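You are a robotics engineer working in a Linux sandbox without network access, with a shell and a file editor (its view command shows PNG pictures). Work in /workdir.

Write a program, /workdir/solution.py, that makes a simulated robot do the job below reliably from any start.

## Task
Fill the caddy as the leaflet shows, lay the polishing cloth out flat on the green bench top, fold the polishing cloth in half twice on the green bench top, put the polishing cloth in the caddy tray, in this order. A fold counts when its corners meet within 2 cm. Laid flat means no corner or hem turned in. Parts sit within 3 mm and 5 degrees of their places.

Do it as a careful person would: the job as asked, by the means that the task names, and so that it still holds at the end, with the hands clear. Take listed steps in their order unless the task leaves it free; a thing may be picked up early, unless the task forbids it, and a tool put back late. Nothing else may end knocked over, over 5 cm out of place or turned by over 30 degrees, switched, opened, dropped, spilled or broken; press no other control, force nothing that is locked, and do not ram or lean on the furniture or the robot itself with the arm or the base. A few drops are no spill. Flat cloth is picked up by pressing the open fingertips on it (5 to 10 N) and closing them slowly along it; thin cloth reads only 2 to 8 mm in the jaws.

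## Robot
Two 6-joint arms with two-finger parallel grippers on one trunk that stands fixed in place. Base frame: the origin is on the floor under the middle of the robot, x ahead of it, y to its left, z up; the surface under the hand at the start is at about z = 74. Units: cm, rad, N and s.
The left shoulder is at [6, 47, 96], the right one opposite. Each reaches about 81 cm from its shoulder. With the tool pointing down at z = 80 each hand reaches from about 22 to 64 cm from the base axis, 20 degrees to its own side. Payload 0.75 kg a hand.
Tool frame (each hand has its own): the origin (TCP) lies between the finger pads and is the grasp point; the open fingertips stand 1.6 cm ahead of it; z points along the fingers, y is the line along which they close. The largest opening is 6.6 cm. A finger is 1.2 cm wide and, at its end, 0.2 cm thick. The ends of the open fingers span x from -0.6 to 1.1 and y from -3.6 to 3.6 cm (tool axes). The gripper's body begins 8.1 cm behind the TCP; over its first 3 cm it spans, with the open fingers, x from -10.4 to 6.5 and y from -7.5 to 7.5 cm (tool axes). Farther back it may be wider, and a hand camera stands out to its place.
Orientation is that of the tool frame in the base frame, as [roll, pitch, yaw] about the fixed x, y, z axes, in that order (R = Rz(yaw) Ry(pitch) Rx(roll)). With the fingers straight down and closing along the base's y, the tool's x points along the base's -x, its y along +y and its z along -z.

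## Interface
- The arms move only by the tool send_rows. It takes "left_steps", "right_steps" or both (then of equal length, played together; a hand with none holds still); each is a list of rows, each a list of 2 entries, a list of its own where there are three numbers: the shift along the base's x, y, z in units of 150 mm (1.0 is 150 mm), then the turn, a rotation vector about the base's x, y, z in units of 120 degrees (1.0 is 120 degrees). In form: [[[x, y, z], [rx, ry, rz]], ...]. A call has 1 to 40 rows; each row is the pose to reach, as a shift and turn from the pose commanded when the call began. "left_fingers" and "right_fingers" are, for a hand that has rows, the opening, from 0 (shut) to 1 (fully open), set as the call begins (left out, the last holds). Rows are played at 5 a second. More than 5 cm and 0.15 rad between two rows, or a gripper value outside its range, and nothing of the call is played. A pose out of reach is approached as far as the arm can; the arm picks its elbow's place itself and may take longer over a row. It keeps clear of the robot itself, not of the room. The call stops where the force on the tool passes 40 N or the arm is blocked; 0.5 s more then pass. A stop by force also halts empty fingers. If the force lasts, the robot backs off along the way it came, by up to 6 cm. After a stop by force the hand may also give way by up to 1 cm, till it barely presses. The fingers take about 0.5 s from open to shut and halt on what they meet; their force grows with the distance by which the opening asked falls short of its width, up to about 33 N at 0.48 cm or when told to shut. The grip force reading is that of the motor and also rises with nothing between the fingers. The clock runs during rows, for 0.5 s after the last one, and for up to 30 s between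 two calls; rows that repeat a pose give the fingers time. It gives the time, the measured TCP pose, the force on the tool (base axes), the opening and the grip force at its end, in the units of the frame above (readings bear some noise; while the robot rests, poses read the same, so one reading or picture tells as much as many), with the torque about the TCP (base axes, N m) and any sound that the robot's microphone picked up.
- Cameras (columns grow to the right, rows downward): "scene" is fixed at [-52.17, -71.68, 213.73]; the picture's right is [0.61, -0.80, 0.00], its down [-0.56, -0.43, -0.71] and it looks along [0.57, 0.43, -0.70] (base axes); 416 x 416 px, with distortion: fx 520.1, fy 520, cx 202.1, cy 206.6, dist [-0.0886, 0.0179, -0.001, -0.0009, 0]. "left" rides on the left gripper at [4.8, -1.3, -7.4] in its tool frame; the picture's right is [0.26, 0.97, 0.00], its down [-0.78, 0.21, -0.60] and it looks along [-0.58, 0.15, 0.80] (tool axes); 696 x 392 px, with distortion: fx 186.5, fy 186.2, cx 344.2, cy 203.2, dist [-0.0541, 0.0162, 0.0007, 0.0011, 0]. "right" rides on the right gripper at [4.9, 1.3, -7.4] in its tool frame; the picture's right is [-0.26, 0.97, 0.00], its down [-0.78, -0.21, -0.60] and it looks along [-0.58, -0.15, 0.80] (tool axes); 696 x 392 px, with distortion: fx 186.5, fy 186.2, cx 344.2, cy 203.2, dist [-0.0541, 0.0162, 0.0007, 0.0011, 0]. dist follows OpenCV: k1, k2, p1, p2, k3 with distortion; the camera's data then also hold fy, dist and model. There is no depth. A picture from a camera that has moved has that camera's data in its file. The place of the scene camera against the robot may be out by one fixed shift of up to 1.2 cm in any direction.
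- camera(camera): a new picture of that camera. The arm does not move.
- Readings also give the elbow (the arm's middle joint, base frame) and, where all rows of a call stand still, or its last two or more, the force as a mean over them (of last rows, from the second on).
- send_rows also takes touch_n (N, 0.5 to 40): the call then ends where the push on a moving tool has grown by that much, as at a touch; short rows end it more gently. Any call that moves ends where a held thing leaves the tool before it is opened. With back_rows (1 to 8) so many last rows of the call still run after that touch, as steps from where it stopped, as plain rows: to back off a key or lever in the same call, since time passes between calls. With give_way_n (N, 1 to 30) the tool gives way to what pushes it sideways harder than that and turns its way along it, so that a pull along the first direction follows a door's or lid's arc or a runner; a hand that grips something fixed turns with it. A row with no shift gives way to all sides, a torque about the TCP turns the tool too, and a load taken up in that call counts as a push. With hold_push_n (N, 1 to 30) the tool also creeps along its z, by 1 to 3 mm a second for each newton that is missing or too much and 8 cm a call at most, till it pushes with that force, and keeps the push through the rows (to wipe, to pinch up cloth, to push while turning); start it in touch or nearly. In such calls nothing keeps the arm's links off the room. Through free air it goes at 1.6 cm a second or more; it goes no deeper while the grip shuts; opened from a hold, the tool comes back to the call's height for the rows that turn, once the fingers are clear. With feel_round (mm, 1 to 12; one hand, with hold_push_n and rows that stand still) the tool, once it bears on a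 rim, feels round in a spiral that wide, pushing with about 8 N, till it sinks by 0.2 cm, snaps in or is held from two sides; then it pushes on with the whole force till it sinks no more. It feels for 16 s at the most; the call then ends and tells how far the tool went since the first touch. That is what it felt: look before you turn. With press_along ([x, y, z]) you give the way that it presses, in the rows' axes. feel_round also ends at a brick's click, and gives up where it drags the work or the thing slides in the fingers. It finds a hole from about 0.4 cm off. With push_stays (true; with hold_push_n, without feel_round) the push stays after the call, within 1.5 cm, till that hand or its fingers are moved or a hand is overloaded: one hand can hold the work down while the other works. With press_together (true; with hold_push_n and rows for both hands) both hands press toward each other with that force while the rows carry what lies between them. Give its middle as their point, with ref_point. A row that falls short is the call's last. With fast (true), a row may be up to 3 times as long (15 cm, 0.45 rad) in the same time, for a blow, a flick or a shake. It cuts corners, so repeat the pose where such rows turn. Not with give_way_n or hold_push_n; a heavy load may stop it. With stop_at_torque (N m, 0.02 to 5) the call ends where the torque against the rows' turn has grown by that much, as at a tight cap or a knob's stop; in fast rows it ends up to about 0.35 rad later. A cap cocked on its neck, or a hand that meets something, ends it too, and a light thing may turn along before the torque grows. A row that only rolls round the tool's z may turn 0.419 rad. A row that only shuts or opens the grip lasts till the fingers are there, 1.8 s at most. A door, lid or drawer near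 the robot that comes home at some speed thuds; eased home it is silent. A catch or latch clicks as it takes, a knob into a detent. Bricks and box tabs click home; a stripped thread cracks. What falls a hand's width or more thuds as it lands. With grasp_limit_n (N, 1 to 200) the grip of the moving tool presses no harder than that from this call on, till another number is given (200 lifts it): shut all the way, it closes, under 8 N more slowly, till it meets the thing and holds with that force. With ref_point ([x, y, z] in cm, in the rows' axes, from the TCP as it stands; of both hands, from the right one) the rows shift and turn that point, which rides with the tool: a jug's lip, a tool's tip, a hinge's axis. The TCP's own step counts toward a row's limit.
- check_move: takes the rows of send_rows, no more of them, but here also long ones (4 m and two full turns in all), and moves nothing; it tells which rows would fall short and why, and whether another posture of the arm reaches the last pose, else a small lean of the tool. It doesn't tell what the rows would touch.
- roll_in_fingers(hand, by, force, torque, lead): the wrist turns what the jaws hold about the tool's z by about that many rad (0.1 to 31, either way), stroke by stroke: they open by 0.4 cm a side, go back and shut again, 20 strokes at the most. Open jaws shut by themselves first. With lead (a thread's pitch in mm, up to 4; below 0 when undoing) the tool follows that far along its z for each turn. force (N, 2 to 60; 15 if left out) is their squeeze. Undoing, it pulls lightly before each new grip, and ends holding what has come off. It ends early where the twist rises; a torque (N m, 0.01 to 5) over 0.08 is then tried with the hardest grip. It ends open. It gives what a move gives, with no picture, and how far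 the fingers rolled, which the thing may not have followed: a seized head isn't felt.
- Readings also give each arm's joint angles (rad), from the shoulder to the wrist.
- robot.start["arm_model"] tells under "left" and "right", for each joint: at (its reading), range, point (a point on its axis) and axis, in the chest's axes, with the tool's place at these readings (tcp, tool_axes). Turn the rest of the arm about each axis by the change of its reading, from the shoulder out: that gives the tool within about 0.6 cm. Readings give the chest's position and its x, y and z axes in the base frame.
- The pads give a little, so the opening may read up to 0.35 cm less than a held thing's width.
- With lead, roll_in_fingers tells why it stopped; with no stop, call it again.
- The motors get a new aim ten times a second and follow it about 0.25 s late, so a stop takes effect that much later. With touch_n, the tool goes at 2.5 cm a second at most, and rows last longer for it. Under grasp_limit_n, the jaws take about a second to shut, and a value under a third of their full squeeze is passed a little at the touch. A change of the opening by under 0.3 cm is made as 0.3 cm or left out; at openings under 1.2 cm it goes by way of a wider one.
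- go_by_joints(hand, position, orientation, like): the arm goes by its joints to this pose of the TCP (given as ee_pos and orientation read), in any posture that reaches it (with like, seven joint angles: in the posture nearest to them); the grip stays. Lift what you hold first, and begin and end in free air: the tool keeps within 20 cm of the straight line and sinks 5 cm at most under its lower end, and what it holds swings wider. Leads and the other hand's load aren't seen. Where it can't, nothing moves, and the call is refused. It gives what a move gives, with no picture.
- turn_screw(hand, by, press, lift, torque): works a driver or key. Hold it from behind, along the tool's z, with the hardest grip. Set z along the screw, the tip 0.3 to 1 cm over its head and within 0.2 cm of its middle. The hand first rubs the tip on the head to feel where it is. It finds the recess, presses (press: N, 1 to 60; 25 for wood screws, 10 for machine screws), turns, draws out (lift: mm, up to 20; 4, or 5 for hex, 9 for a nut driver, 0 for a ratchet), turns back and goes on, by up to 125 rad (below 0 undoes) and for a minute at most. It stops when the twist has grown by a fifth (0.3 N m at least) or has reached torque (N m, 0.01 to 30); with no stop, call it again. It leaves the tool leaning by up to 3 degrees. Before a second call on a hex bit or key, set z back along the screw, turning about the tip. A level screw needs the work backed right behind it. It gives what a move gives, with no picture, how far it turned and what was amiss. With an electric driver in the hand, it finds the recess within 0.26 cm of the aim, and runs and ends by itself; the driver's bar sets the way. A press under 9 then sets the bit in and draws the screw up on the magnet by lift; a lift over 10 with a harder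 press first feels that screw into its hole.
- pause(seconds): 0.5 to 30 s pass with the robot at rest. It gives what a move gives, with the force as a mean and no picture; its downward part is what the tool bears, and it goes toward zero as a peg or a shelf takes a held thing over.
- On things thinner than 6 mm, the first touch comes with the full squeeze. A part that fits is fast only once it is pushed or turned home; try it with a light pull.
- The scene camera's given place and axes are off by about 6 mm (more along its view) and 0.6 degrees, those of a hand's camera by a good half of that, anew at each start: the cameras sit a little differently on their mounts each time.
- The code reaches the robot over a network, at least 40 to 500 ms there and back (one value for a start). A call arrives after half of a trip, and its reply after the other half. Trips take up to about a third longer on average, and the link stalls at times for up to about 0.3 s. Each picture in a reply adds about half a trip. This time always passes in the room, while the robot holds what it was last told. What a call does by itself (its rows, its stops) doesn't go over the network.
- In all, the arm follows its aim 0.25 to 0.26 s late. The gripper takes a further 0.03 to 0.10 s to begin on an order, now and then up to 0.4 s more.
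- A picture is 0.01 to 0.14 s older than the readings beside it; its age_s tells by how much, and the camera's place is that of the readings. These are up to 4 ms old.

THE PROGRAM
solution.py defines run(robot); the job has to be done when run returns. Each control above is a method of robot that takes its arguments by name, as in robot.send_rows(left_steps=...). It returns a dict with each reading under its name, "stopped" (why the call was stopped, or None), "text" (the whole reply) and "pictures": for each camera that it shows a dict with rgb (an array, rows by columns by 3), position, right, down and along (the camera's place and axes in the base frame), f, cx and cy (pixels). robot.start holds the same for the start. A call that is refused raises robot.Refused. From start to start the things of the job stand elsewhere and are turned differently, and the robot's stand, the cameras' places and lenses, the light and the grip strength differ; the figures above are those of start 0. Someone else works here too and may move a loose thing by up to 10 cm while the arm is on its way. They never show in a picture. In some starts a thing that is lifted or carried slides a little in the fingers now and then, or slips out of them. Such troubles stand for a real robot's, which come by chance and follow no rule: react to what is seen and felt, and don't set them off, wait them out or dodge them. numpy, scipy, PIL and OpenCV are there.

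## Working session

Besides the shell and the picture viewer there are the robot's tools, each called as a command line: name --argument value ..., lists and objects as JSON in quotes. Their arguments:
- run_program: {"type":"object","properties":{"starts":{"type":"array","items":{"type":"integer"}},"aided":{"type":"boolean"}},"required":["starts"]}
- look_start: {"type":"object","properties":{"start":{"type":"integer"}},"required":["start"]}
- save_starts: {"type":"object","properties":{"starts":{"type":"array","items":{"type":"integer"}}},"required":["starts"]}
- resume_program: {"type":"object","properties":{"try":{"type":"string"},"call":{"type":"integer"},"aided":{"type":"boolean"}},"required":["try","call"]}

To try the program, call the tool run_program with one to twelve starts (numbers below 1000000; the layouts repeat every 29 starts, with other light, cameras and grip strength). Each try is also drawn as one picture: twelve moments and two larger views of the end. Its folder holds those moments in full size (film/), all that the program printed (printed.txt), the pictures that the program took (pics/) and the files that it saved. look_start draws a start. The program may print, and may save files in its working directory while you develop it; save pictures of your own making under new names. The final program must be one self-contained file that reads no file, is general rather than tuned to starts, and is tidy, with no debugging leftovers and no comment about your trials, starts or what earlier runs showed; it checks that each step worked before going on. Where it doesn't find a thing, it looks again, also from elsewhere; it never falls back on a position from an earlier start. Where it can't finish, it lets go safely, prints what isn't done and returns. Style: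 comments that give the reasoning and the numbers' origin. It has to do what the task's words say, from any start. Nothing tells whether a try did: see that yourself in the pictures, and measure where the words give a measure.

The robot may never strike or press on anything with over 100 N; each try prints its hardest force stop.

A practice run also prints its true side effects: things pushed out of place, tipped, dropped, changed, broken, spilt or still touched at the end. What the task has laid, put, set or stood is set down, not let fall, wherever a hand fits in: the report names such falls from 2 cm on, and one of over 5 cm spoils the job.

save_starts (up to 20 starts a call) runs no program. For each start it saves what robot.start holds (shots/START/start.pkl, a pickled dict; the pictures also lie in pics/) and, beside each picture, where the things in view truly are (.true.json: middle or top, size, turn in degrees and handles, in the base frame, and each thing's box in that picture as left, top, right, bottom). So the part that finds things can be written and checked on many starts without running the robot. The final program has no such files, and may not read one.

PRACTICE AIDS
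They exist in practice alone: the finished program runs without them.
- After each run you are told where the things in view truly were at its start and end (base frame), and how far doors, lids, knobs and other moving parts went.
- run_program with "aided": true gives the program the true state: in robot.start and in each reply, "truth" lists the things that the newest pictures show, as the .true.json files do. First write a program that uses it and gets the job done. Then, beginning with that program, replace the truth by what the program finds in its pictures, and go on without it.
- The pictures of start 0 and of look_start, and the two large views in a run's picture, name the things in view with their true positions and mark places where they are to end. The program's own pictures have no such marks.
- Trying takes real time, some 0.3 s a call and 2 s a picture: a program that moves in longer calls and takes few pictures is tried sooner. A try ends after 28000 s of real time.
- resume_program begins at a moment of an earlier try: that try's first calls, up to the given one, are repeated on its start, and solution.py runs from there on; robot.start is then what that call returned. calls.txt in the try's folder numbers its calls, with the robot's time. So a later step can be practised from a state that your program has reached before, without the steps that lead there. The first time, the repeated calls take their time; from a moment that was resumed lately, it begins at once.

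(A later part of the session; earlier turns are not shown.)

```bash
cd /workdir; sed -n 266,291p src/j_hands.py; sed -n 1,66p src/l_fold.py
```

```text
                                for column in q.T]).T for arm, q in qs.items()}
        stopped = self.rig.play(paths, hold=hold)
        if stopped and any(norm(arm.pose[0] - arm.forward(q[-1])[0]) > 1.5 for arm, q in qs.items()):
            raise Trouble(f"the hands were stopped: {stopped}")
        if not all(self.holds(arm) for arm in ways):
            raise Trouble("the cloth has slipped out")

    def undo(self, *pinches):
        """Set pinches down where they belong and open them while pressing, which draws the pleat out.

        The shut jaws hold the cloth where the inner fingertip took it, so that one is to stay put.
        """
        shut = [pinch.moved(pinch.tip + pinch.fingers[0] - pinch.spot) for pinch in pinches]
        self.touch_down(shut)
        self.level(shut, 0)
        self.press(shut, 1.1, 5, slide=0.5 + shut[0].opening / 2, apart=0.3)
        say("  undone", [(p.arm.pose[0] - p.pose[0], p.arm.width) for p in pinches])
        self.lines({p.arm: [self.scene.raised(p.arm, p.arm.pose, 7)] for p in shut}, 10)

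    def release(self, outwards, opening=2.4, steps=((0.6, 0.1), (1, 0.6))):
        """Open {arm: shift} and draw back by that much, in steps of (share, rise): that lays the held fold over."""
        for arm in outwards:
            self.rig.jaws(arm, opening)
        self.rig.play({arm: arm.swing(*[self.scene.raised(arm, (arm.goal[0] + way * out, arm.goal[1]), up)
                                        for out, up in (*steps, (1, 7))], speed=8)
                       for arm, way in outwards.items()})


# ---------------------------------------------------------------- folding the cloth

LEAN = 0.45                           # outward, it keeps the hands apart as they hold the strip's end
BESIDE = 3.2                          # how far from the strip's free corners the right hand holds it
STEEP = ((0.15, 1.0), (1, 3.0))       # a release that tips a standing end over without dragging it


def has_shape(outline, length, width, slack):
    """Whether the outline is that of the cloth folded to this length and width.

    Layers that lie 2 cm apart make the outline 1 to 2 cm larger; a fold's bulge takes up some.
    """
    corners, gap = outline.quadrangle()
    excess = norm(corners - np.roll(corners, 1, 0)) - [length, width, length, width]
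    return gap < 1.3 + slack and excess.min() > -1.3 - slack and np.all(excess < np.add([1.3, 0.9] * 2, slack))


def shows_cloth(view, points):
    """The share of the points in sight where the view shows the cloth."""
    pixels = view.project(points, spread=3.0)
    free = sample(view.free, pixels) > 0.99
    return (free & (sample(yellow(view).astype(np.float32), pixels) > 0.5)).sum() / max(free.sum(), 1)


class Folding(Spreading):
    """Folds the spread cloth twice and lays it in the tray."""

    def __init__(self, work):
        super().__init__(work)
        self.tries = 0                # of the step at hand

    def run(self):
        """Take the steps in turn. Each needs the cloth in shape; where it isn't, it is spread anew."""
        steps = [(self.fold_once, None), (self.fold_again, (SIDE, SIDE / 2)), (self.put_in_tray, (SIDE / 2, SIDE / 2))]
        outline = self.look("heap")
        for start in range(4):
            outline = self.spread(outline, anew=start > 0)
            say("FLAT", self.rig.robot.n, self.rig.robot.t)
            stage, self.tries = 0, 0
            # What a fresh start hasn't made better is held to a looser measure.
            while self.tries < 3 and (has_shape(outline, *steps[stage][1], 0.2 * start) if stage else self.lies_flat(outline)):
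                try:
                    last = steps[stage][0].__name__  # say(
                    steps[stage][0](outline)
                    stage, self.tries = stage + 1, 0
                except Trouble as trouble:
                    say("TROUBLE", last, trouble); last = "trouble"
                    self.tries += 1
                    self.let_go()
                    if stage == 2:
                        self.clear_tray()
                if stage == len(steps):
                    return
                outline = self.look(last)
        raise Trouble("the cloth didn't keep its shape as it was folded")

    def sighted(self, pinch, outline, ends):
        """The pinch, moved to where the hand's own camera shows its side of the cloth to be."""
        if not np.isfinite(self.rate(pinch)):
            raise Trouble(f"the {pinch.arm.name} hand can't reach the cloth's side")
        view = self.hover(pinch, 8)
        shifts, fits = zip(*(outline.shift_in(view, end, 13.0) for end in ends))
        aside = outline.shift_in(view, pinch.tip, 6.0)[0] @ pinch.inward
        say("  sighted", pinch.arm.name, self.rig.robot.n, shifts[0][:2], shifts[1][:2], aside, fits, pinch.spot, np.degrees(pinch.tilt))
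```

```bash
cd /workdir; cat src/k_spread.py; cat src/dbg.py
```

```text
# ---------------------------------------------------------------- spreading the cloth

NEAR_X = 28.5                         # where the spread cloth's near edge is to lie
AHEAD = np.array([1.0, 0.0, 0.0])
HANG = np.array([37.0, 0.0, 130.0])   # from here the cloth hangs within both hands' reach


def toward(degrees):
    return flat(np.radians(degrees))


class Spreading(Handling):
    """Lays the cloth out flat.

    Whatever hangs lowest is a corner, and under that hangs the opposite one. Stretched between
    the two, the cloth is laid down as a doubled triangle, whose top layer ends in a third corner.
    From two neighbouring corners it hangs open. Corners that trail as it is laid come to lie
    flat, so it is laid away from the robot first, and then back by those.
    """

    def __init__(self, work):
        super().__init__(work)
        # The cloth's left edge: clear of the caddy, and where both hands reach it.
        self.edge = min(self.scene.caddy[1] - 15, 3.0)
        self.near = np.array([48, self.scene.caddy[1] - 53, BENCH_Z])
        # The near hem is laid a little stretched, or it keeps a wrinkle.
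        self.endings = [(self.spot(NEAR_X, -0.3, 0.1), toward(-45)), (self.spot(NEAR_X, SIDE + 0.3, 0.1), toward(45))]

    def spot(self, x, across, height):
        """A point so far to the right of the cloth's left edge and so high over the bench."""
        return np.array([x, self.edge - across, BENCH_Z + height])

    def look(self, tag=""):
        self.work.park(self.left)
        outline = self.survey(self.near)
        self.near = outline.middle
        corners, gap = outline.quadrangle()  # say(
        dump(self, outline, tag); say("LOOK", tag, self.rig.robot.n, self.rig.robot.t, len(outline.views), round(outline.area / SIDE ** 2, 3), norm(corners - np.roll(corners, 1, 0)), round(float(gap), 2), true_cloth(self))
        return outline

    def hang_up(self, outline):
        """The right hand pinches the cloth near a tip of its outline, and lifts it."""
        cells = (outline.middle + grid(*[np.arange(-24, 24.1, 0.75)] * 2, 0.0)).reshape(-1, 3)
        tips = np.array([tip for _, tip, _, _ in outline.corners()] or [outline.middle])
        costs = 3 * np.maximum(2.8 - outline.depth(cells), 0) + norm(cells[:, None] - tips).min(1)
        costs += np.maximum(norm((cells - self.right.shoulder)[:, :2]) - 56, 0) - 0.5 * norm(cells - outline.middle)
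        costs += 3 * np.maximum(6 - self.scene.caddy_distance(cells), 0) + 3 * np.maximum(self.scene.front + 4 - cells[:, 0], 0)
        spot = cells[costs.argmin()]
        inward = unit(outline.middle - spot + 0.01 * AHEAD)
        lines = [(spot, flat(heading(inward) + turn), abs(turn)) for turn in (0, 0.5, -0.5, 1, -1)]
        pinch, = self.best_of(self.choices(self.right, spot, inward, lines, 5.0))
        self.work.go(self.right, self.scene.raised(self.right, pinch.pose, 12), opening=pinch.opening)
        say("  heap", true_tip(self, spot))
        if not self.pinch_up(pinch):
            raise Trouble("the cloth couldn't be pinched up")
        self.carry({self.right: [(at_height(0.8 * spot + 0.2 * HANG, 108), pinch.yaw),
                                 (HANG, self.right.bearing(HANG) + np.pi / 2)]}, 18)

    def go_round(self, arm, turn):
        """Move the level, open hand on an arc round the hanging cloth, to point at it from there."""
        now = wrap(heading(arm.pose[1][:, 2]) - arm.bearing(HANG))
        turns = np.linspace(now, turn, 2 + int(abs(turn - now) / 0.2))[1:]
        self.rig.move(arm, *[aimed(at_height(HANG, 94), 18, arm.bearing(HANG) + t, 90) for t in turns], speed=25, hold=2)

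    def look_round(self, arm, holder):
        """The cloth hanging from the other hand, seen from straight on and from both sides."""
        self.work.go(arm, aimed(at_height(HANG, 94), 18, arm.bearing(HANG), 90), opening=MAX_OPENING)
        views = [self.rig.look(arm)]
        for side in (-1, 1):
            self.go_round(arm, side * arm.side * np.pi / 4)
            views.append(self.rig.look(arm))
        hanging = Hanging(views, tips_of(holder.pose))
        say("HANG", arm.name, self.rig.robot.n, self.rig.robot.t, hanging.length, hanging.tip, true_cloth(self))
        if hanging.tip[2] < 102.5 or holder.pose[0][2] < HANG[2] - 5:
            return hanging
        # Seen from far below, a tip can't be told from what hangs in front of it.
        self.carry({holder: [(HANG - 12 * UP, yaw_of(holder.pose[1]))]})
        return self.look_round(arm, holder)

    def take_tip(self, arm, hanging, height):
        """Shut the level jaws so high above the hanging cloth's tip, and tell whether they hold it."""
        tail, point = hanging.section(height + 1.4, 5), hanging.section(height, 3).mean(0)
        yaw = min(arm.bearing(HANG) + np.radians([45, -45]), key=lambda a: np.ptp(tail @ flat(a + np.pi / 2)))
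        self.go_round(arm, yaw - arm.bearing(HANG))
        # Low down the wrist has to clear the robot's platform, higher up its straight posture.
        before, pose = (aimed(point, short, yaw, 75 + 1.2 * (point[2] - 88)) for short in (9, 0))
        self.rig.move(arm, before)
        self.rig.move(arm, pose, speed=10, hold=2)
        self.rig.shut(arm)
        say("  grip", arm.name, self.rig.robot.n, np.degrees(yaw).round(), arm.pose[0], arm.pose[0] - pose[0], arm.width, true_near(self, arm))
        if self.holds(arm):
            self.rig.move(arm, (pose[0], rot_z(arm.bearing(pose[0]) - yaw) @ pose[1]))
            return True
        self.rig.move(arm, before, opening=MAX_OPENING)
        self.go_round(arm, 0)
        return False

    def pass_on(self, arm, other, length):
        """The hand that holds the tip lifts it, as the other one lets go."""
        # The old hold goes round and down to its own side first, so that the cloth doesn't fall far.
        spots = np.linspace(tips_of(arm.pose), at_height(HANG, 110), 4)[1:]
        aparts = min(0.88 * length, 27) * unit([[0, other.side, up] for up in (0.7, 0.1, -0.4)])
        self.carry({arm: [(spot, arm.bearing(spot)) for spot in spots],
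                    other: [(spot, other.bearing(spot)) for spot in spots + aparts]}, 18, lean=0.6)
        self.rig.jaws(other, MAX_OPENING)
        self.rig.swing(other, (other.pose[0] - 12 * flat(other.bearing(HANG)) + 3 * UP, other.pose[1]))
        # From jaws that lie one above the other, the cloth hangs straightest.
        self.carry({arm: [(HANG, arm.bearing(HANG) - arm.side * np.pi / 2)]}, 12, hold=3)

    def take_diagonal(self):
        """Pass the cloth from hand to hand till they hold opposite corners; return how far apart."""
        free, holder, misses = self.left, self.right, 0
        for enough in (35, 35, 34, 33, 32, 32):
            hanging = self.look_round(free, holder)
            if not self.take_tip(free, hanging, 2.5 if misses else 1.6):
                # Turned another way, it shows another outline.
                misses += 1
                yaw = holder.bearing(HANG) - holder.side * (0.5 if misses % 2 else 2.3)
                self.carry({holder: [(tips_of(holder.pose), yaw)]}, hold=5)
            elif hanging.length > enough:     # from a corner it hangs 44 cm, less the grip and its curling
                return min(hanging.length + (-0.4 if misses else 0.5), 38.5)
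            else:
                self.pass_on(free, holder, hanging.length)
                free, holder, misses = holder, free, 0
        raise Trouble("two opposite corners were not found")

    def bring_both(self, ends, yaws, rises=(0.25, 0.55, 0.85, 1), shares=(0, 0.15, 0.55, 1), lean=0.0):
        """Bring both hands to their ends, upward first, with the cloth between them kept as taut."""
        starts, ends = np.array([tips_of(arm.pose) for arm in self.rig.arms]), np.array(ends)
        lines = np.array([starts[1] - starts[0], ends[1] - ends[0]])
        ways = {}
        for arm, start, end, yaw, side in zip(self.rig.arms, starts, ends, yaws, (-1, 1)):
            first = wrap(yaw_of(arm.pose[1]) - arm.bearing(start)) + arm.bearing(start)
            last = wrap(yaw - arm.bearing(end)) + arm.bearing(end)
            ways[arm] = []
            for share, rise in zip(shares, rises):
                middle = starts.mean(0) + (ends - starts).mean(0) * [share, share, rise]
                half = unit([1 - share, share] @ unit(lines)) * ([1 - share, share] @ norm(lines)) / 2
                ways[arm].append((middle + side * half, first + (last - first) * share))
        self.carry(ways, 16, hold=4, lean=lean)
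        say("  hang", self.rig.robot.t, np.degrees(yaws).round(), norm(lines[1]), true_cloth(self))

    def lay(self, ways, yaws, lean=0.0, above=3.0):
        """Lift the cloth till it hangs clear above the start of both hands' ways, and lead it along them."""
        self.bring_both([way[0] + above * UP for way in ways], yaws, lean=lean)
        self.rig.look()  # say(
        self.carry({arm: [(spot, yaw) for spot in way] for arm, way, yaw in zip(self.rig.arms, ways, yaws)}, 11, lean=lean)
        say("  laid", true_cloth(self))

    def lay_triangle(self, span):
        """Stretch the diagonal and lay the two halves on each other; the left hand keeps hold."""
        yaws, steps = (-np.pi / 2, np.pi / 2), (0.25, 0.5, 0.75, 1)
        self.bring_both([self.spot(44, 1.5 + across, 35) for across in (0, span)], yaws, steps, steps)
        ways = [glide(self.spot(30, 1.5 + across, 0), AHEAD, 24, 3) for across in (0, span)]
        self.carry({arm: [(spot, yaw) for spot in (way[0] + 4 * UP, *way)]
                    for arm, way, yaw in zip(self.rig.arms, ways, yaws)}, 12, lean=0.35)
        self.release({self.right: 3 * toward(-90)})
        return self.spot(50, 1.5 + span / 2, 0)

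    def take_apex(self, near):
        """The right hand pinches the triangle's top layer, which may end 7 cm short of the lower one."""
        pinch = None
        for depth in (0, 9, 6.5):
            if pinch:
                self.undo(pinch)
            outline = Outline([self.view_of(self.right, near - 3 * AHEAD, 30)], self.scene)
            outline.views = [self.rig.last_view]; dump(self, outline, "apex"); say("APEX", depth, self.rig.robot.n, self.rig.robot.t, true_cloth(self))
            points = outline.points[np.abs(outline.points[:, 1] - near[1]) < 13]
            if outline.area < 150 or not len(points):
                raise Trouble("the cloth's free corners were not seen")
            tip = points[points[:, 0].argmax()]
            if depth:
                spot = tip - AHEAD * np.clip(tip[0] - 36.5, 6.5, depth)
                spots = [(spot, flat(turn), abs(abs(turn) - 0.8)) for turn in np.arange(-1.2, 1.3, 0.4)]
                choices = self.choices(self.right, tip, -AHEAD, spots)
            else:
                choices = self.at_corner(self.right, outline, tip, -AHEAD)
            pinch = self.take(self.best_of(choices, beside=self.left.pose)[0], outline, 9.0)
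            if self.right.width < 0.29:       # a pleat of one layer reads up to 0.27 cm
                break
        return pinch

    def lay_away(self, lengths, acrosses, yaws):
        """Draw the cloth out away from the robot, from so far below each hand and right of its edge.

        Its lower end is let down in front of the bench, whose edge then combs the corners out.
        The hands stay above the bottles till the near hem is well on the bench, and sink short of them.
        """
        front = self.scene.front
        ways = [[self.spot(x, 1 + across, max(length - less, 10))
                 for x, less in ((front - 3.3, 1), (front - 3.3, 9), (33, 14), (44, 17), (56.5, 17.5))]
                + [self.spot(52.5, 1 + across, 5.5)] for length, across in zip(lengths, acrosses)]
        self.lay(ways, yaws, 0.25)
        self.release({arm: 0 * AHEAD for arm in self.rig.arms}, 3.0)
        self.near = self.spot(43, SIDE / 2, 0)

    def near_corners(self, outline):
        """The outline's near left and near right tip, each as doubt, tip and inward direction."""
        corners, found = outline.corners(), []
        for way in (toward(135), toward(-135)):
            point = outline.points[(outline.points @ way).argmax()]
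            close = [corner[:3] for corner in corners if norm(corner[1] - point) < 3]
            found.append(close[0] if close else (9.0, point, -way))
        say("  near", [(doubt, true_tip(self, tip), round(np.degrees(heading(inward)))) for doubt, tip, inward in found], norm(found[0][1] - found[1][1]))
        return found

    def take_both(self, outline, pinches):
        """Make two pinches, one after the other, since each draws the cloth along a little."""
        return [self.take(pinch, outline) for pinch in pinches]

    def turn_round(self, outline, corners):
        """Lay the cloth away from the robot by its near tips, so that the far ones come near."""
        pinches = self.best_of(*(self.at_corner(arm, outline, tip, inward, 1.8)
                                 for arm, (_, tip, inward) in zip(self.rig.arms, corners)))
        # Where the holds lie on the cloth, going by its near hem and the better of its corners.
        point, hem = outline.longest_edge(-AHEAD)
        lengths = [SIDE - (pinch.hold - point) @ np.cross(UP, hem) for pinch in pinches]
        left = corners[0][1] if corners[0][0] < corners[1][0] else corners[1][1] - SIDE * hem
        acrosses = np.array([(pinch.spot - left) @ hem for pinch in pinches])
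        say("  turn", np.degrees(heading(hem)), lengths, acrosses)
        pinches = self.take_both(outline, pinches)
        self.lay_away(np.clip(lengths, 17, 29), acrosses - acrosses[0] + np.clip(acrosses[0], 2, 7), [pinch.yaw for pinch in pinches])

    def lay_flat(self, outline, corners):
        """Let the cloth hang from its near hem and draw it out toward the robot."""
        choices, hem = [], unit(corners[1][1] - corners[0][1])
        square = np.cross(UP, hem)
        for arm, (_, tip, _), ending in zip(self.rig.arms, corners, self.endings):
            # Square to the hem and 2.5 cm from the corner, a pleat can be drawn out again.
            edge = outline.points[norm(outline.points - tip - hem * arm.side * 2.5).argmin()]
            choices.append(self.choices(arm, tip, unit(hem * arm.side + square),
                                        [(edge + square * (PINCH / 2 + 1), square, 0)], ending=ending))
        pinches = self.take_both(outline, self.best_of(*choices))
        laid = [pinch.moved(*ending) for pinch, ending in zip(pinches, self.endings)]
        self.lay([glide(p.hold, AHEAD, NEAR_X + SIDE - p.hold[0], 4.5) for p in laid], [p.yaw for p in laid])
        self.undo(*laid)
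        self.near = self.spot(NEAR_X + 14, SIDE / 2, 0)

    def open_out(self, outline):
        """Get from any heap to the cloth lying open."""
        self.hang_up(outline)
        pinch = self.take_apex(self.lay_triangle(self.take_diagonal()))
        span = max(norm(tips_of(self.left.pose) - tips_of(self.right.pose)), 22)
        self.lay_away([SIDE - 2, SIDE - 0.7 * norm(pinch.hold - pinch.tip)], [2, 1.5 + span], (-np.pi / 2, pinch.yaw))

    @staticmethod
    def lies_flat(outline):
        corners, gap = outline.quadrangle()
        return gap < 1.1 and np.abs(norm(corners - np.roll(corners, 1, 0)) - SIDE).max() < 1.3

    def spread(self, outline, anew=False):
        """Work on the cloth till it lies flat, and return its outline; anew, it is taken up in any case."""
        troubles, laid = 0, False
        for attempt in range(14):
            if self.lies_flat(outline) and (attempt or not anew):
                return outline
            if self.rig.robot.t > LIMIT[0]: raise Abort("late")  # say(
            corners = self.near_corners(outline)
            apart = norm(corners[0][1] - corners[1][1])
            try:
                if outline.area < 0.55 * SIDE ** 2 or not 18 < apart < SIDE + 2 or troubles > 1:
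                    last = "open_out"  # say(
                    if self.rig.robot.t > LIMIT[0] - 130: raise Abort("late")  # say(
                    laid = False
                    self.open_out(outline)
                elif not troubles and not laid and apart > SIDE - 1.5 and all(
                        doubt < 1.6 and tip[0] > self.scene.front + 1 for doubt, tip, _ in corners):
                    last = "lay_flat"  # say(
                    laid = True       # a hem that this leaves tucked under would stay so a second time
                    self.lay_flat(outline, corners)
                else:
                    last = "turn_round"  # say(
                    laid = False
                    self.turn_round(outline, corners)
                troubles = 0
            except Trouble as trouble:
                say("TROUBLE", last, trouble); last = "let_go"
                troubles += 1
                self.let_go()
            outline = self.look(last)
        raise Trouble("the cloth wouldn't lie flat")

    def let_go(self):
        """After a mishap: lower what is still held onto the bench, open the jaws and rise."""
        holders = [arm for arm in self.rig.arms if self.holds(arm)]
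        # One hand is enough to lower the cloth, and two might pull against each other.
        for arm in sorted(self.rig.arms, key=lambda arm: arm in holders[-1:]):
            if arm in holders[-1:] and tips_of(arm.pose)[2] > BENCH_Z + 4:
                # It is lifted clear of the caddy and the bench's edge, and let down on free bench.
                self.near = self.spot(42, 16 - 3 * arm.side, 3)
                spots = [at_height(0.7 * tips_of(arm.pose) + 0.3 * HANG, 118), at_height(self.near, 118), self.near]
                with suppress(Trouble):
                    self.carry({arm: [(spot, arm.bearing(spot)) for spot in spots]}, 16)
            self.rig.jaws(arm, 4.0)
            if arm.pose[0][2] < ABOVE_ALL:
                self.rig.swing(arm, self.scene.raised(arm, arm.pose, ABOVE_ALL - arm.pose[0][2]), speed=12)
            self.work.park(arm)
LIMIT = [1e9]  # say(
import pickle, time
RANGE=[[-3.05433,3.05433],[-1.81514,1.22173],[0,0],[0.03491,3.10669],[-3.05433,3.05433],[-1.8326,2.19911],[-3.05433,3.05433]]
MODEL={'left':{'point':[0,[6,47,0]],'range':RANGE},'right':{'point':[0,[6,-47,0]],'range':RANGE}}
class Spy:
    """development only: logs every call"""
    def __init__(s,robot): s._r=robot; s.start=dict(robot.start); s.start.setdefault('arm_model',MODEL); s.start.setdefault('chest position',[0,0,96]); s.Refused=robot.Refused; s.log=[]; s.last=robot.start; s.t=0; s.n=0
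    def __getattr__(s,name):
        f=getattr(s._r,name)
        def call(**k):
            r=f(**k); s.last=r; s.t=r.get('time_s',s.t)
            d={a:b for a,b in r.items() if a!='pictures'}; d.update(call=name,args=k,n=len(s.log)+1)
            if name=='camera': d['pic']={a:b for a,b in r['pictures'][k['camera']].items() if a!='rgb'}
            s.log.append(d); s.n=len(s.log); return r
        return call
    def truth(s,name):
        for d in s.log[::-1]+[s.start]:
            for t in d.get('truth') or []:
                if name in t['name']: return t
    def save(s): pickle.dump(s.log,open('log.pkl','wb'))
LOG=open('log.txt','w')
def _f(x): return np.round(x,2).tolist() if isinstance(x,(np.ndarray,float,np.floating)) else [_f(y) for y in x] if isinstance(x,(list,tuple)) else x
def say(*a):
    print(*[_f(x) for x in a],file=LOG,flush=True)
def run(robot):
    spy=Spy(robot)
    try: main(spy)
    except Exception:
        import traceback; say(traceback.format_exc()); print('EXC',traceback.format_exc()[-200:])
    finally: spy.save()
KEY=dict(oil='oil',wax='wax',lube='lubricant',gloss='gloss',string='cleaner')
def true_of(f,b):
    """estimated middle less the true one, both in the caddy's frame"""
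    r=f.rig.robot; t=r.truth(KEY[b.name]); c=r.truth('care caddy')
    if not t or not c: return ''
    o,R=caddy_pose(f.scene.caddy); true=(np.array(t['centre'])-[*c['centre'][:2],74])@rot_z(np.radians(c['yaw']+90))
    return f"err {np.round((b.at(b.height/2)-o)@R-true,2).tolist()} tilt {t['tilt']}/{np.degrees(np.arccos(b.axis[2])):.1f}"

class Abort(Exception): pass
NTROUBLE=[0,3]
def abort_check():
    NTROUBLE[0]+=1
    if NTROUBLE[0]>=NTROUBLE[1]: raise Abort('too many troubles')
def true_corners(f):
    r=f.rig.robot; t=r.truth('polishing'); c=r.truth('care caddy')
    if not t or not c: return None,None
    if 'frame' not in r.__dict__: r.frame=(f.scene.caddy.copy(),np.array([*c['centre'][:2],74]),rot_z(np.radians(c['yaw']+90)))
    return in_caddy(r.frame[0],(np.array(t['own_corners'])-r.frame[1])@r.frame[2]),t
def true_cloth(f):
    C,t=true_corners(f)
    return '' if C is None else f"T{(C-[0,0,74]).round(1).tolist()} open {t['lies_open']} top {t['top_z']}".replace(', ',',')
def true_tip(f,p):
    C,t=true_corners(f)
    if C is None: return ''
    i=norm((C-p)[:,:2]).argmin(); return f"c{i} {(p-C[i])[:2].round(1).tolist()}"
def dump(f,O,tag):
    """top view of a survey"""
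    half,sc=25,6; m=np.array([45,f.edge-17]); n=2*half*sc; a=half-np.arange(n)/sc
    cells=grid(m[0]+a,m[1]+a,74.1); im=np.zeros((n,n,3),np.float32)
    for v in O.views[::-1]:
        u=v.project(cells); k=sample(v.free,u)>.99; im[k]=sample(v.rgb,u)[k]
    px=lambda p:(int((m[1]+half-p[1])*sc),int((m[0]+half-p[0])*sc))
    for p,h in zip(O.points[::3],O.hidden[::3]): cv2.circle(im,px(p),0,(255,0,0) if h else (0,0,255))
    for d,t,i,_ in O.corners()[:5]: cv2.putText(im,f'{d:.1f}',px(t-1.5*i),0,.4,(0,0,0))
    C=true_corners(f)[0]
    for k,c in enumerate([] if C is None else C): cv2.circle(im,px(c),3+k,(255,0,255) if c[2]<74.4 else (255,255,255))
    cv2.putText(im,f'{START} {f.rig.robot.n} {tag}',(2,12),0,.45,(255,255,255))
    cv2.imwrite(f'top_{f.rig.robot.n:04d}.png',np.clip(im,0,255).astype(np.uint8)[...,::-1])
import os
START=int(os.getcwd().split('start')[-1].split('_')[0]) if 'start' in os.getcwd() else 0
def true_near(f,arm):
    C,t=true_corners(f)
    if C is None: return ''
    p,R=arm.pose; i=norm(C-p).argmin(); return f"c{i} in tool {((C[i]-p)@R).round(1).tolist()}"
def tipz(p):
    a=p.arm; P,R=a.pose; s=-np.sign(R[:,1]@p.across); t=min((P+R@[x,s*a.width/2,TIP] for x in(-.6,1.1)),key=lambda t:t[2])
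    return [float((t-p.tip)@p.inward),float(t[2]-74),a.width,float(a.force[2])]
```

```bash
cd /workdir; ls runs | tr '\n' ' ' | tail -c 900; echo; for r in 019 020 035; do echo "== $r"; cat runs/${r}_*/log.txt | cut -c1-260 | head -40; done
```

```text
64 024_start465 024_start466 024_start467 025_start468 025_start469 025_start470 025_start471 025_start472 025_start473 025_start474 025_start475 025_start476 025_start477 025_start478 025_start479 026_start480 026_start481 026_start482 026_start483 026_start484 026_start485 026_start486 026_start487 026_start488 026_start489 026_start490 026_start491 027_start482 028_start482 029_start482 030_start482 031_start482 032_start482 033_start492 033_start493 033_start494 033_start495 033_start496 033_start497 033_start498 033_start499 033_start500 033_start501 033_start502 033_start503 034_start482 035_start482 036_start482 037_start482 038_start482 039_start482 040_start482 041_start482 042_start482 043_start482 044_start482 045_start482 046_start504 046_start505 046_start506 046_start507 046_start508 046_start509 046_start510 046_start511 046_start512 046_start513 046_start514 046_start515 
== 019
VARIANT {'off': 6, 'w': 6.5, 'steps': 1, 'w2': 5, 'steps2': 4, 'scoop': 1, 'dip': 0.1}
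LOOK strip 7 312.2 2 0.5 [31.83, 15.36, 31.78, 15.6] 0.57 
  sighted right 9 [-0.6, 0.0] [0.2, -0.2] -0.2 [0.7599999904632568, 0.8899999856948853] [43.79, -7.37, 74.2] 0.0
before T[[28.4,2.2,0.1],[28.2,1.7,0.1],[59.6,1.3,0.1],[59.2,0.9,1.2]] open 0.52 top 75.4
  pressed [0.19, 0.12, 0.11] 10.6
   step 0.32 11.6 [0.31, 0.42, 0.12] 329.0
  shut T[[30.7,1.2,0.2],[30.1,0.6,0.1],[59.0,0.3,0.1],[57.3,-0.5,1.2]] open 0.43 top 77.1
  up 0.32 11.5 T[[30.9,1.2,0.2],[30.2,0.5,0.1],[58.6,0.3,0.1],[56.8,-0.4,1.2]] open 0.43 top 78.1
hang T[[33.9,0.4,0.2],[33.2,-0.2,0.1],[55.5,0.2,0.1],[53.7,-0.6,1.2]] open 0.34 top 83.8
hang T[[47.1,-1.2,2.2],[47.2,-2.4,0.9],[49.8,-0.9,1.1],[50.7,-2.0,3.0]] open 0.09 top 92.8
laid T[[45.1,-0.6,0.1],[47.7,-3.2,0.1],[47.7,-0.8,0.4],[45.7,-0.8,1.4]] open 0.25 top 78.1
LOOK fold2 28 361.5 1 0.27 [17.53, 15.93, 16.15, 16.11] 1.28 T[[45.1,-0.6,0.1],[47.7,-3.1,0.1],[47.4,-1.0,0.4],[45.3,-0.9,1.4]] open 0.28 top 76.8
hover [0.0, -0.8, 0.0] 0.8500000238418579
  pressed [-0.02, 0.06, -0.13] 11.0
   step 3.78 1.8 [-0.33, -0.03, -0.19] 379.4
   step 2.46 0.2 [0.33, -0.33, -0.23] 380.7
   step 1.12 0.0 [0.95, -0.47, -0.19] 382.0
   step 0.32 32.9 [1.36, -0.68, -0.16] 383.8
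  shut T[[45.0,-0.5,0.1],[47.6,-3.1,0.1],[47.1,-0.9,0.3],[44.6,-0.9,1.4]] open 0.25 top 77.1
  up 0.29 33.2 T[[45.1,-0.5,0.1],[47.9,-3.1,0.1],[47.4,-1.0,0.3],[45.0,-0.9,1.4]] open 0.24 top 78.0
over T[[45.6,24.6,6.8],[49.0,23.6,5.0],[49.2,24.4,5.1],[49.6,24.9,7.9]] open 0.1 top 97.1
placed T[[41.7,22.4,1.1],[49.0,24.8,0.7],[48.5,26.4,0.7],[48.8,25.5,2.1]] open 0.21 top 78.7
END 50 414.2 T[[41.7,22.4,1.1],[49.0,24.8,0.7],[48.6,26.6,0.7],[48.9,25.6,2.1]] open 0.23 top 78.1
== 020
VARIANT {'off': 6, 'w': 6.5, 'steps': 7, 'w2': 5, 'steps2': 1, 'scoop': 0, 'dip': 0.1}
LOOK strip 7 312.2 2 0.5 [31.84, 15.31, 31.79, 15.62] 0.57 
  sighted right 9 [-0.6, 0.2] [0.2, -0.2] -0.21 [0.800000011920929, 0.8999999761581421] [43.8, -7.34, 74.2] 0.0
before T[[28.4,2.2,0.1],[28.2,1.7,0.1],[59.6,1.3,0.1],[59.2,0.9,1.2]] open 0.52 top 75.4
  pressed [-0.15, -0.04, 0.13] 9.0
   step 5.41 1.7 [-0.07, -0.02, 0.12] 324.4
   step 4.48 2.5 [0.0, -0.0, 0.1] 326.4
   step 3.55 1.4 [-0.03, 0.04, 0.11] 328.4
   step 2.85 0.0 [0.04, 0.04, 0.11] 330.4
   step 1.7 2.6 [0.06, 0.07, 0.1] 332.2
   step 1.06 8.7 [-0.01, 0.12, 0.1] 333.7
   step 0.32 28.4 [-0.15, 0.17, 0.09] 335.4
  shut T[[31.1,1.8,0.2],[30.5,1.1,0.1],[59.1,0.7,0.1],[57.6,0.3,1.2]] open 0.43 top 78.2
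  up 0.29 32.6 T[[31.3,1.8,0.2],[30.7,1.1,0.1],[59.1,0.7,0.1],[57.3,0.4,1.2]] open 0.43 top 79.0
hang T[[35.0,1.9,0.3],[34.3,1.2,0.1],[56.9,0.6,0.1],[55.0,0.4,1.2]] open 0.36 top 83.0
hang T[[48.2,0.5,3.6],[49.1,0.6,3.1],[49.7,0.5,0.1],[50.5,1.2,2.9]] open 0.09 top 91.9
laid T[[43.0,-1.6,0.1],[45.7,-1.1,0.1],[46.6,0.1,0.1],[45.7,0.2,1.9]] open 0.25 top 77.4
LOOK fold2 34 367.9 1 0.26 [15.89, 15.07, 17.48, 15.79] 1.93 T[[42.8,-1.5,0.1],[45.5,-1.0,0.1],[46.6,0.1,0.1],[45.2,0.2,1.8]] open 0.27 top 76.9
hover [0.0, -0.4, 0.0] 0.8799999952316284
  pressed [-0.04, -0.1, -0.15] 9.9
   step 0.29 33.0 [-0.28, -0.31, -0.16] 385.4
  shut T[[41.9,-1.3,0.1],[44.6,-0.9,0.1],[47.6,-0.0,0.1],[44.6,0.1,1.2]] open 0.26 top 76.6
  up 0.29 33.2 T[[41.9,-1.3,0.1],[44.7,-0.9,0.1],[47.7,-0.0,0.1],[44.7,0.1,1.2]] open 0.26 top 78.4
over T[[48.1,27.6,8.1],[48.6,27.8,8.0],[49.6,28.1,4.7],[49.9,28.4,7.9]] open 0.1 top 96.4
placed T[[47.8,28.0,0.9],[48.2,28.3,0.7],[45.8,26.7,0.7],[50.0,27.9,1.8]] open 0.23 top 78.3
END 53 415.8 T[[47.8,28.0,0.8],[48.2,28.3,0.7],[45.8,26.7,0.7],[50.1,27.9,1.8]] open 0.23 top 78.4
== 035
TRIAL 35 6.5 10 6 None 0.13 T[[61.3,-17.0,0.2],[29.8,-17.4,0.1],[29.8,-17.7,0.3],[61.1,-18.1,0.1]] open 0.51 top 75.6
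   level [-0.21]
   level [-0.03]
   step 5.33 14.4 364.6 T[[61.0,-17.2,0.2],[30.6,-17.3,0.1],[30.4,-17.4,0.5],[60.7,-18.4,0.2]] open 0.5 top 75.6
   step 4.44 12.6 365.9 T[[60.5,-17.5,0.2],[31.0,-17.3,0.1],[30.8,-17.4,0.5],[60.1,-18.7,0.2]] open 0.49 top 75.9
   step 3.07 4.5 367.0 T[[59.9,-17.9,0.2],[31.6,-17.3,0.1],[31.4,-17.4,0.6],[59.4,-19.1,0.1]] open 0.48 top 75.9
   step 2.15 19.0 368.3 T[[59.9,-17.9,0.2],[32.0,-17.0,0.1],[31.9,-17.1,0.6],[58.7,-19.6,0.1]] open 0.47 top 76.0
   step 1.26 9.1 369.8 T[[59.9,-17.9,0.1],[32.0,-17.0,0.1],[32.5,-17.0,0.3],[58.0,-20.0,0.1]] open 0.47 top 76.5
   step 0.37 10.9 372.2 T[[59.9,-17.9,0.1],[32.1,-17.0,0.1],[33.2,-17.0,0.3],[58.0,-20.0,0.1]] open 0.47 top 77.1
  up 0.37 T[[59.9,-17.8,0.1],[32.9,-17.9,0.1],[34.3,-18.4,0.8],[58.1,-20.0,0.1]] open 0.46 top 78.7
   level [-0.31]
   level [-0.19]
  undone T[[59.9,-17.8,0.1],[30.3,-17.7,0.1],[30.5,-18.4,0.1],[58.1,-20.0,0.1]] open 0.48 top 76.6
TRIAL 55 6.5 10 1 None 0.28 T[[59.9,-17.8,0.1],[30.3,-17.7,0.1],[30.5,-18.4,0.1],[58.1,-20.0,0.1]] open 0.48 top 76.6
   level [0.3]
   level [0.3]
   level [0.19]
   step 0.59 11.9 402.2 T[[57.7,-17.4,1.3],[30.2,-17.8,0.1],[30.2,-18.6,0.1],[56.5,-19.8,0.7]] open 0.47 top 76.6
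  up 0.33 T[[57.7,-17.6,1.0],[30.2,-17.8,0.1],[30.2,-18.6,0.1],[56.2,-20.0,1.4]] open 0.46 top 77.0
   level [0.47]
   level [0.35]
   level [0.18]
  undone T[[60.7,-17.7,0.7],[30.5,-18.0,0.1],[30.4,-18.8,0.1],[58.5,-20.0,0.1]] open 0.49 top 76.3
TRIAL 45 6.5 10 1 7 0.16 T[[60.7,-17.7,0.7],[30.5,-18.0,0.1],[30.4,-18.8,0.1],[58.5,-20.0,0.1]] open 0.49 top 76.3
   level [-0.08]
   level [0.03]
   step 1.63 12.2 431.9 T[[59.7,-18.5,0.6],[32.8,-19.1,0.1],[33.2,-20.1,0.1],[57.3,-20.8,0.1]] open 0.46 top 76.0
  up 1.0 T[[59.7,-18.5,0.6],[32.6,-19.2,0.1],[32.8,-20.4,0.1],[57.3,-20.9,0.1]] open 0.46 top 76.6
   level [0.6]
   level [0.59]
   level [0.3]
   level [-0.1]
  undone T[[59.6,-18.5,0.7],[32.4,-18.9,0.1],[33.1,-20.4,0.1],[57.3,-20.8,0.1]] open 0.47 top 76.6
```

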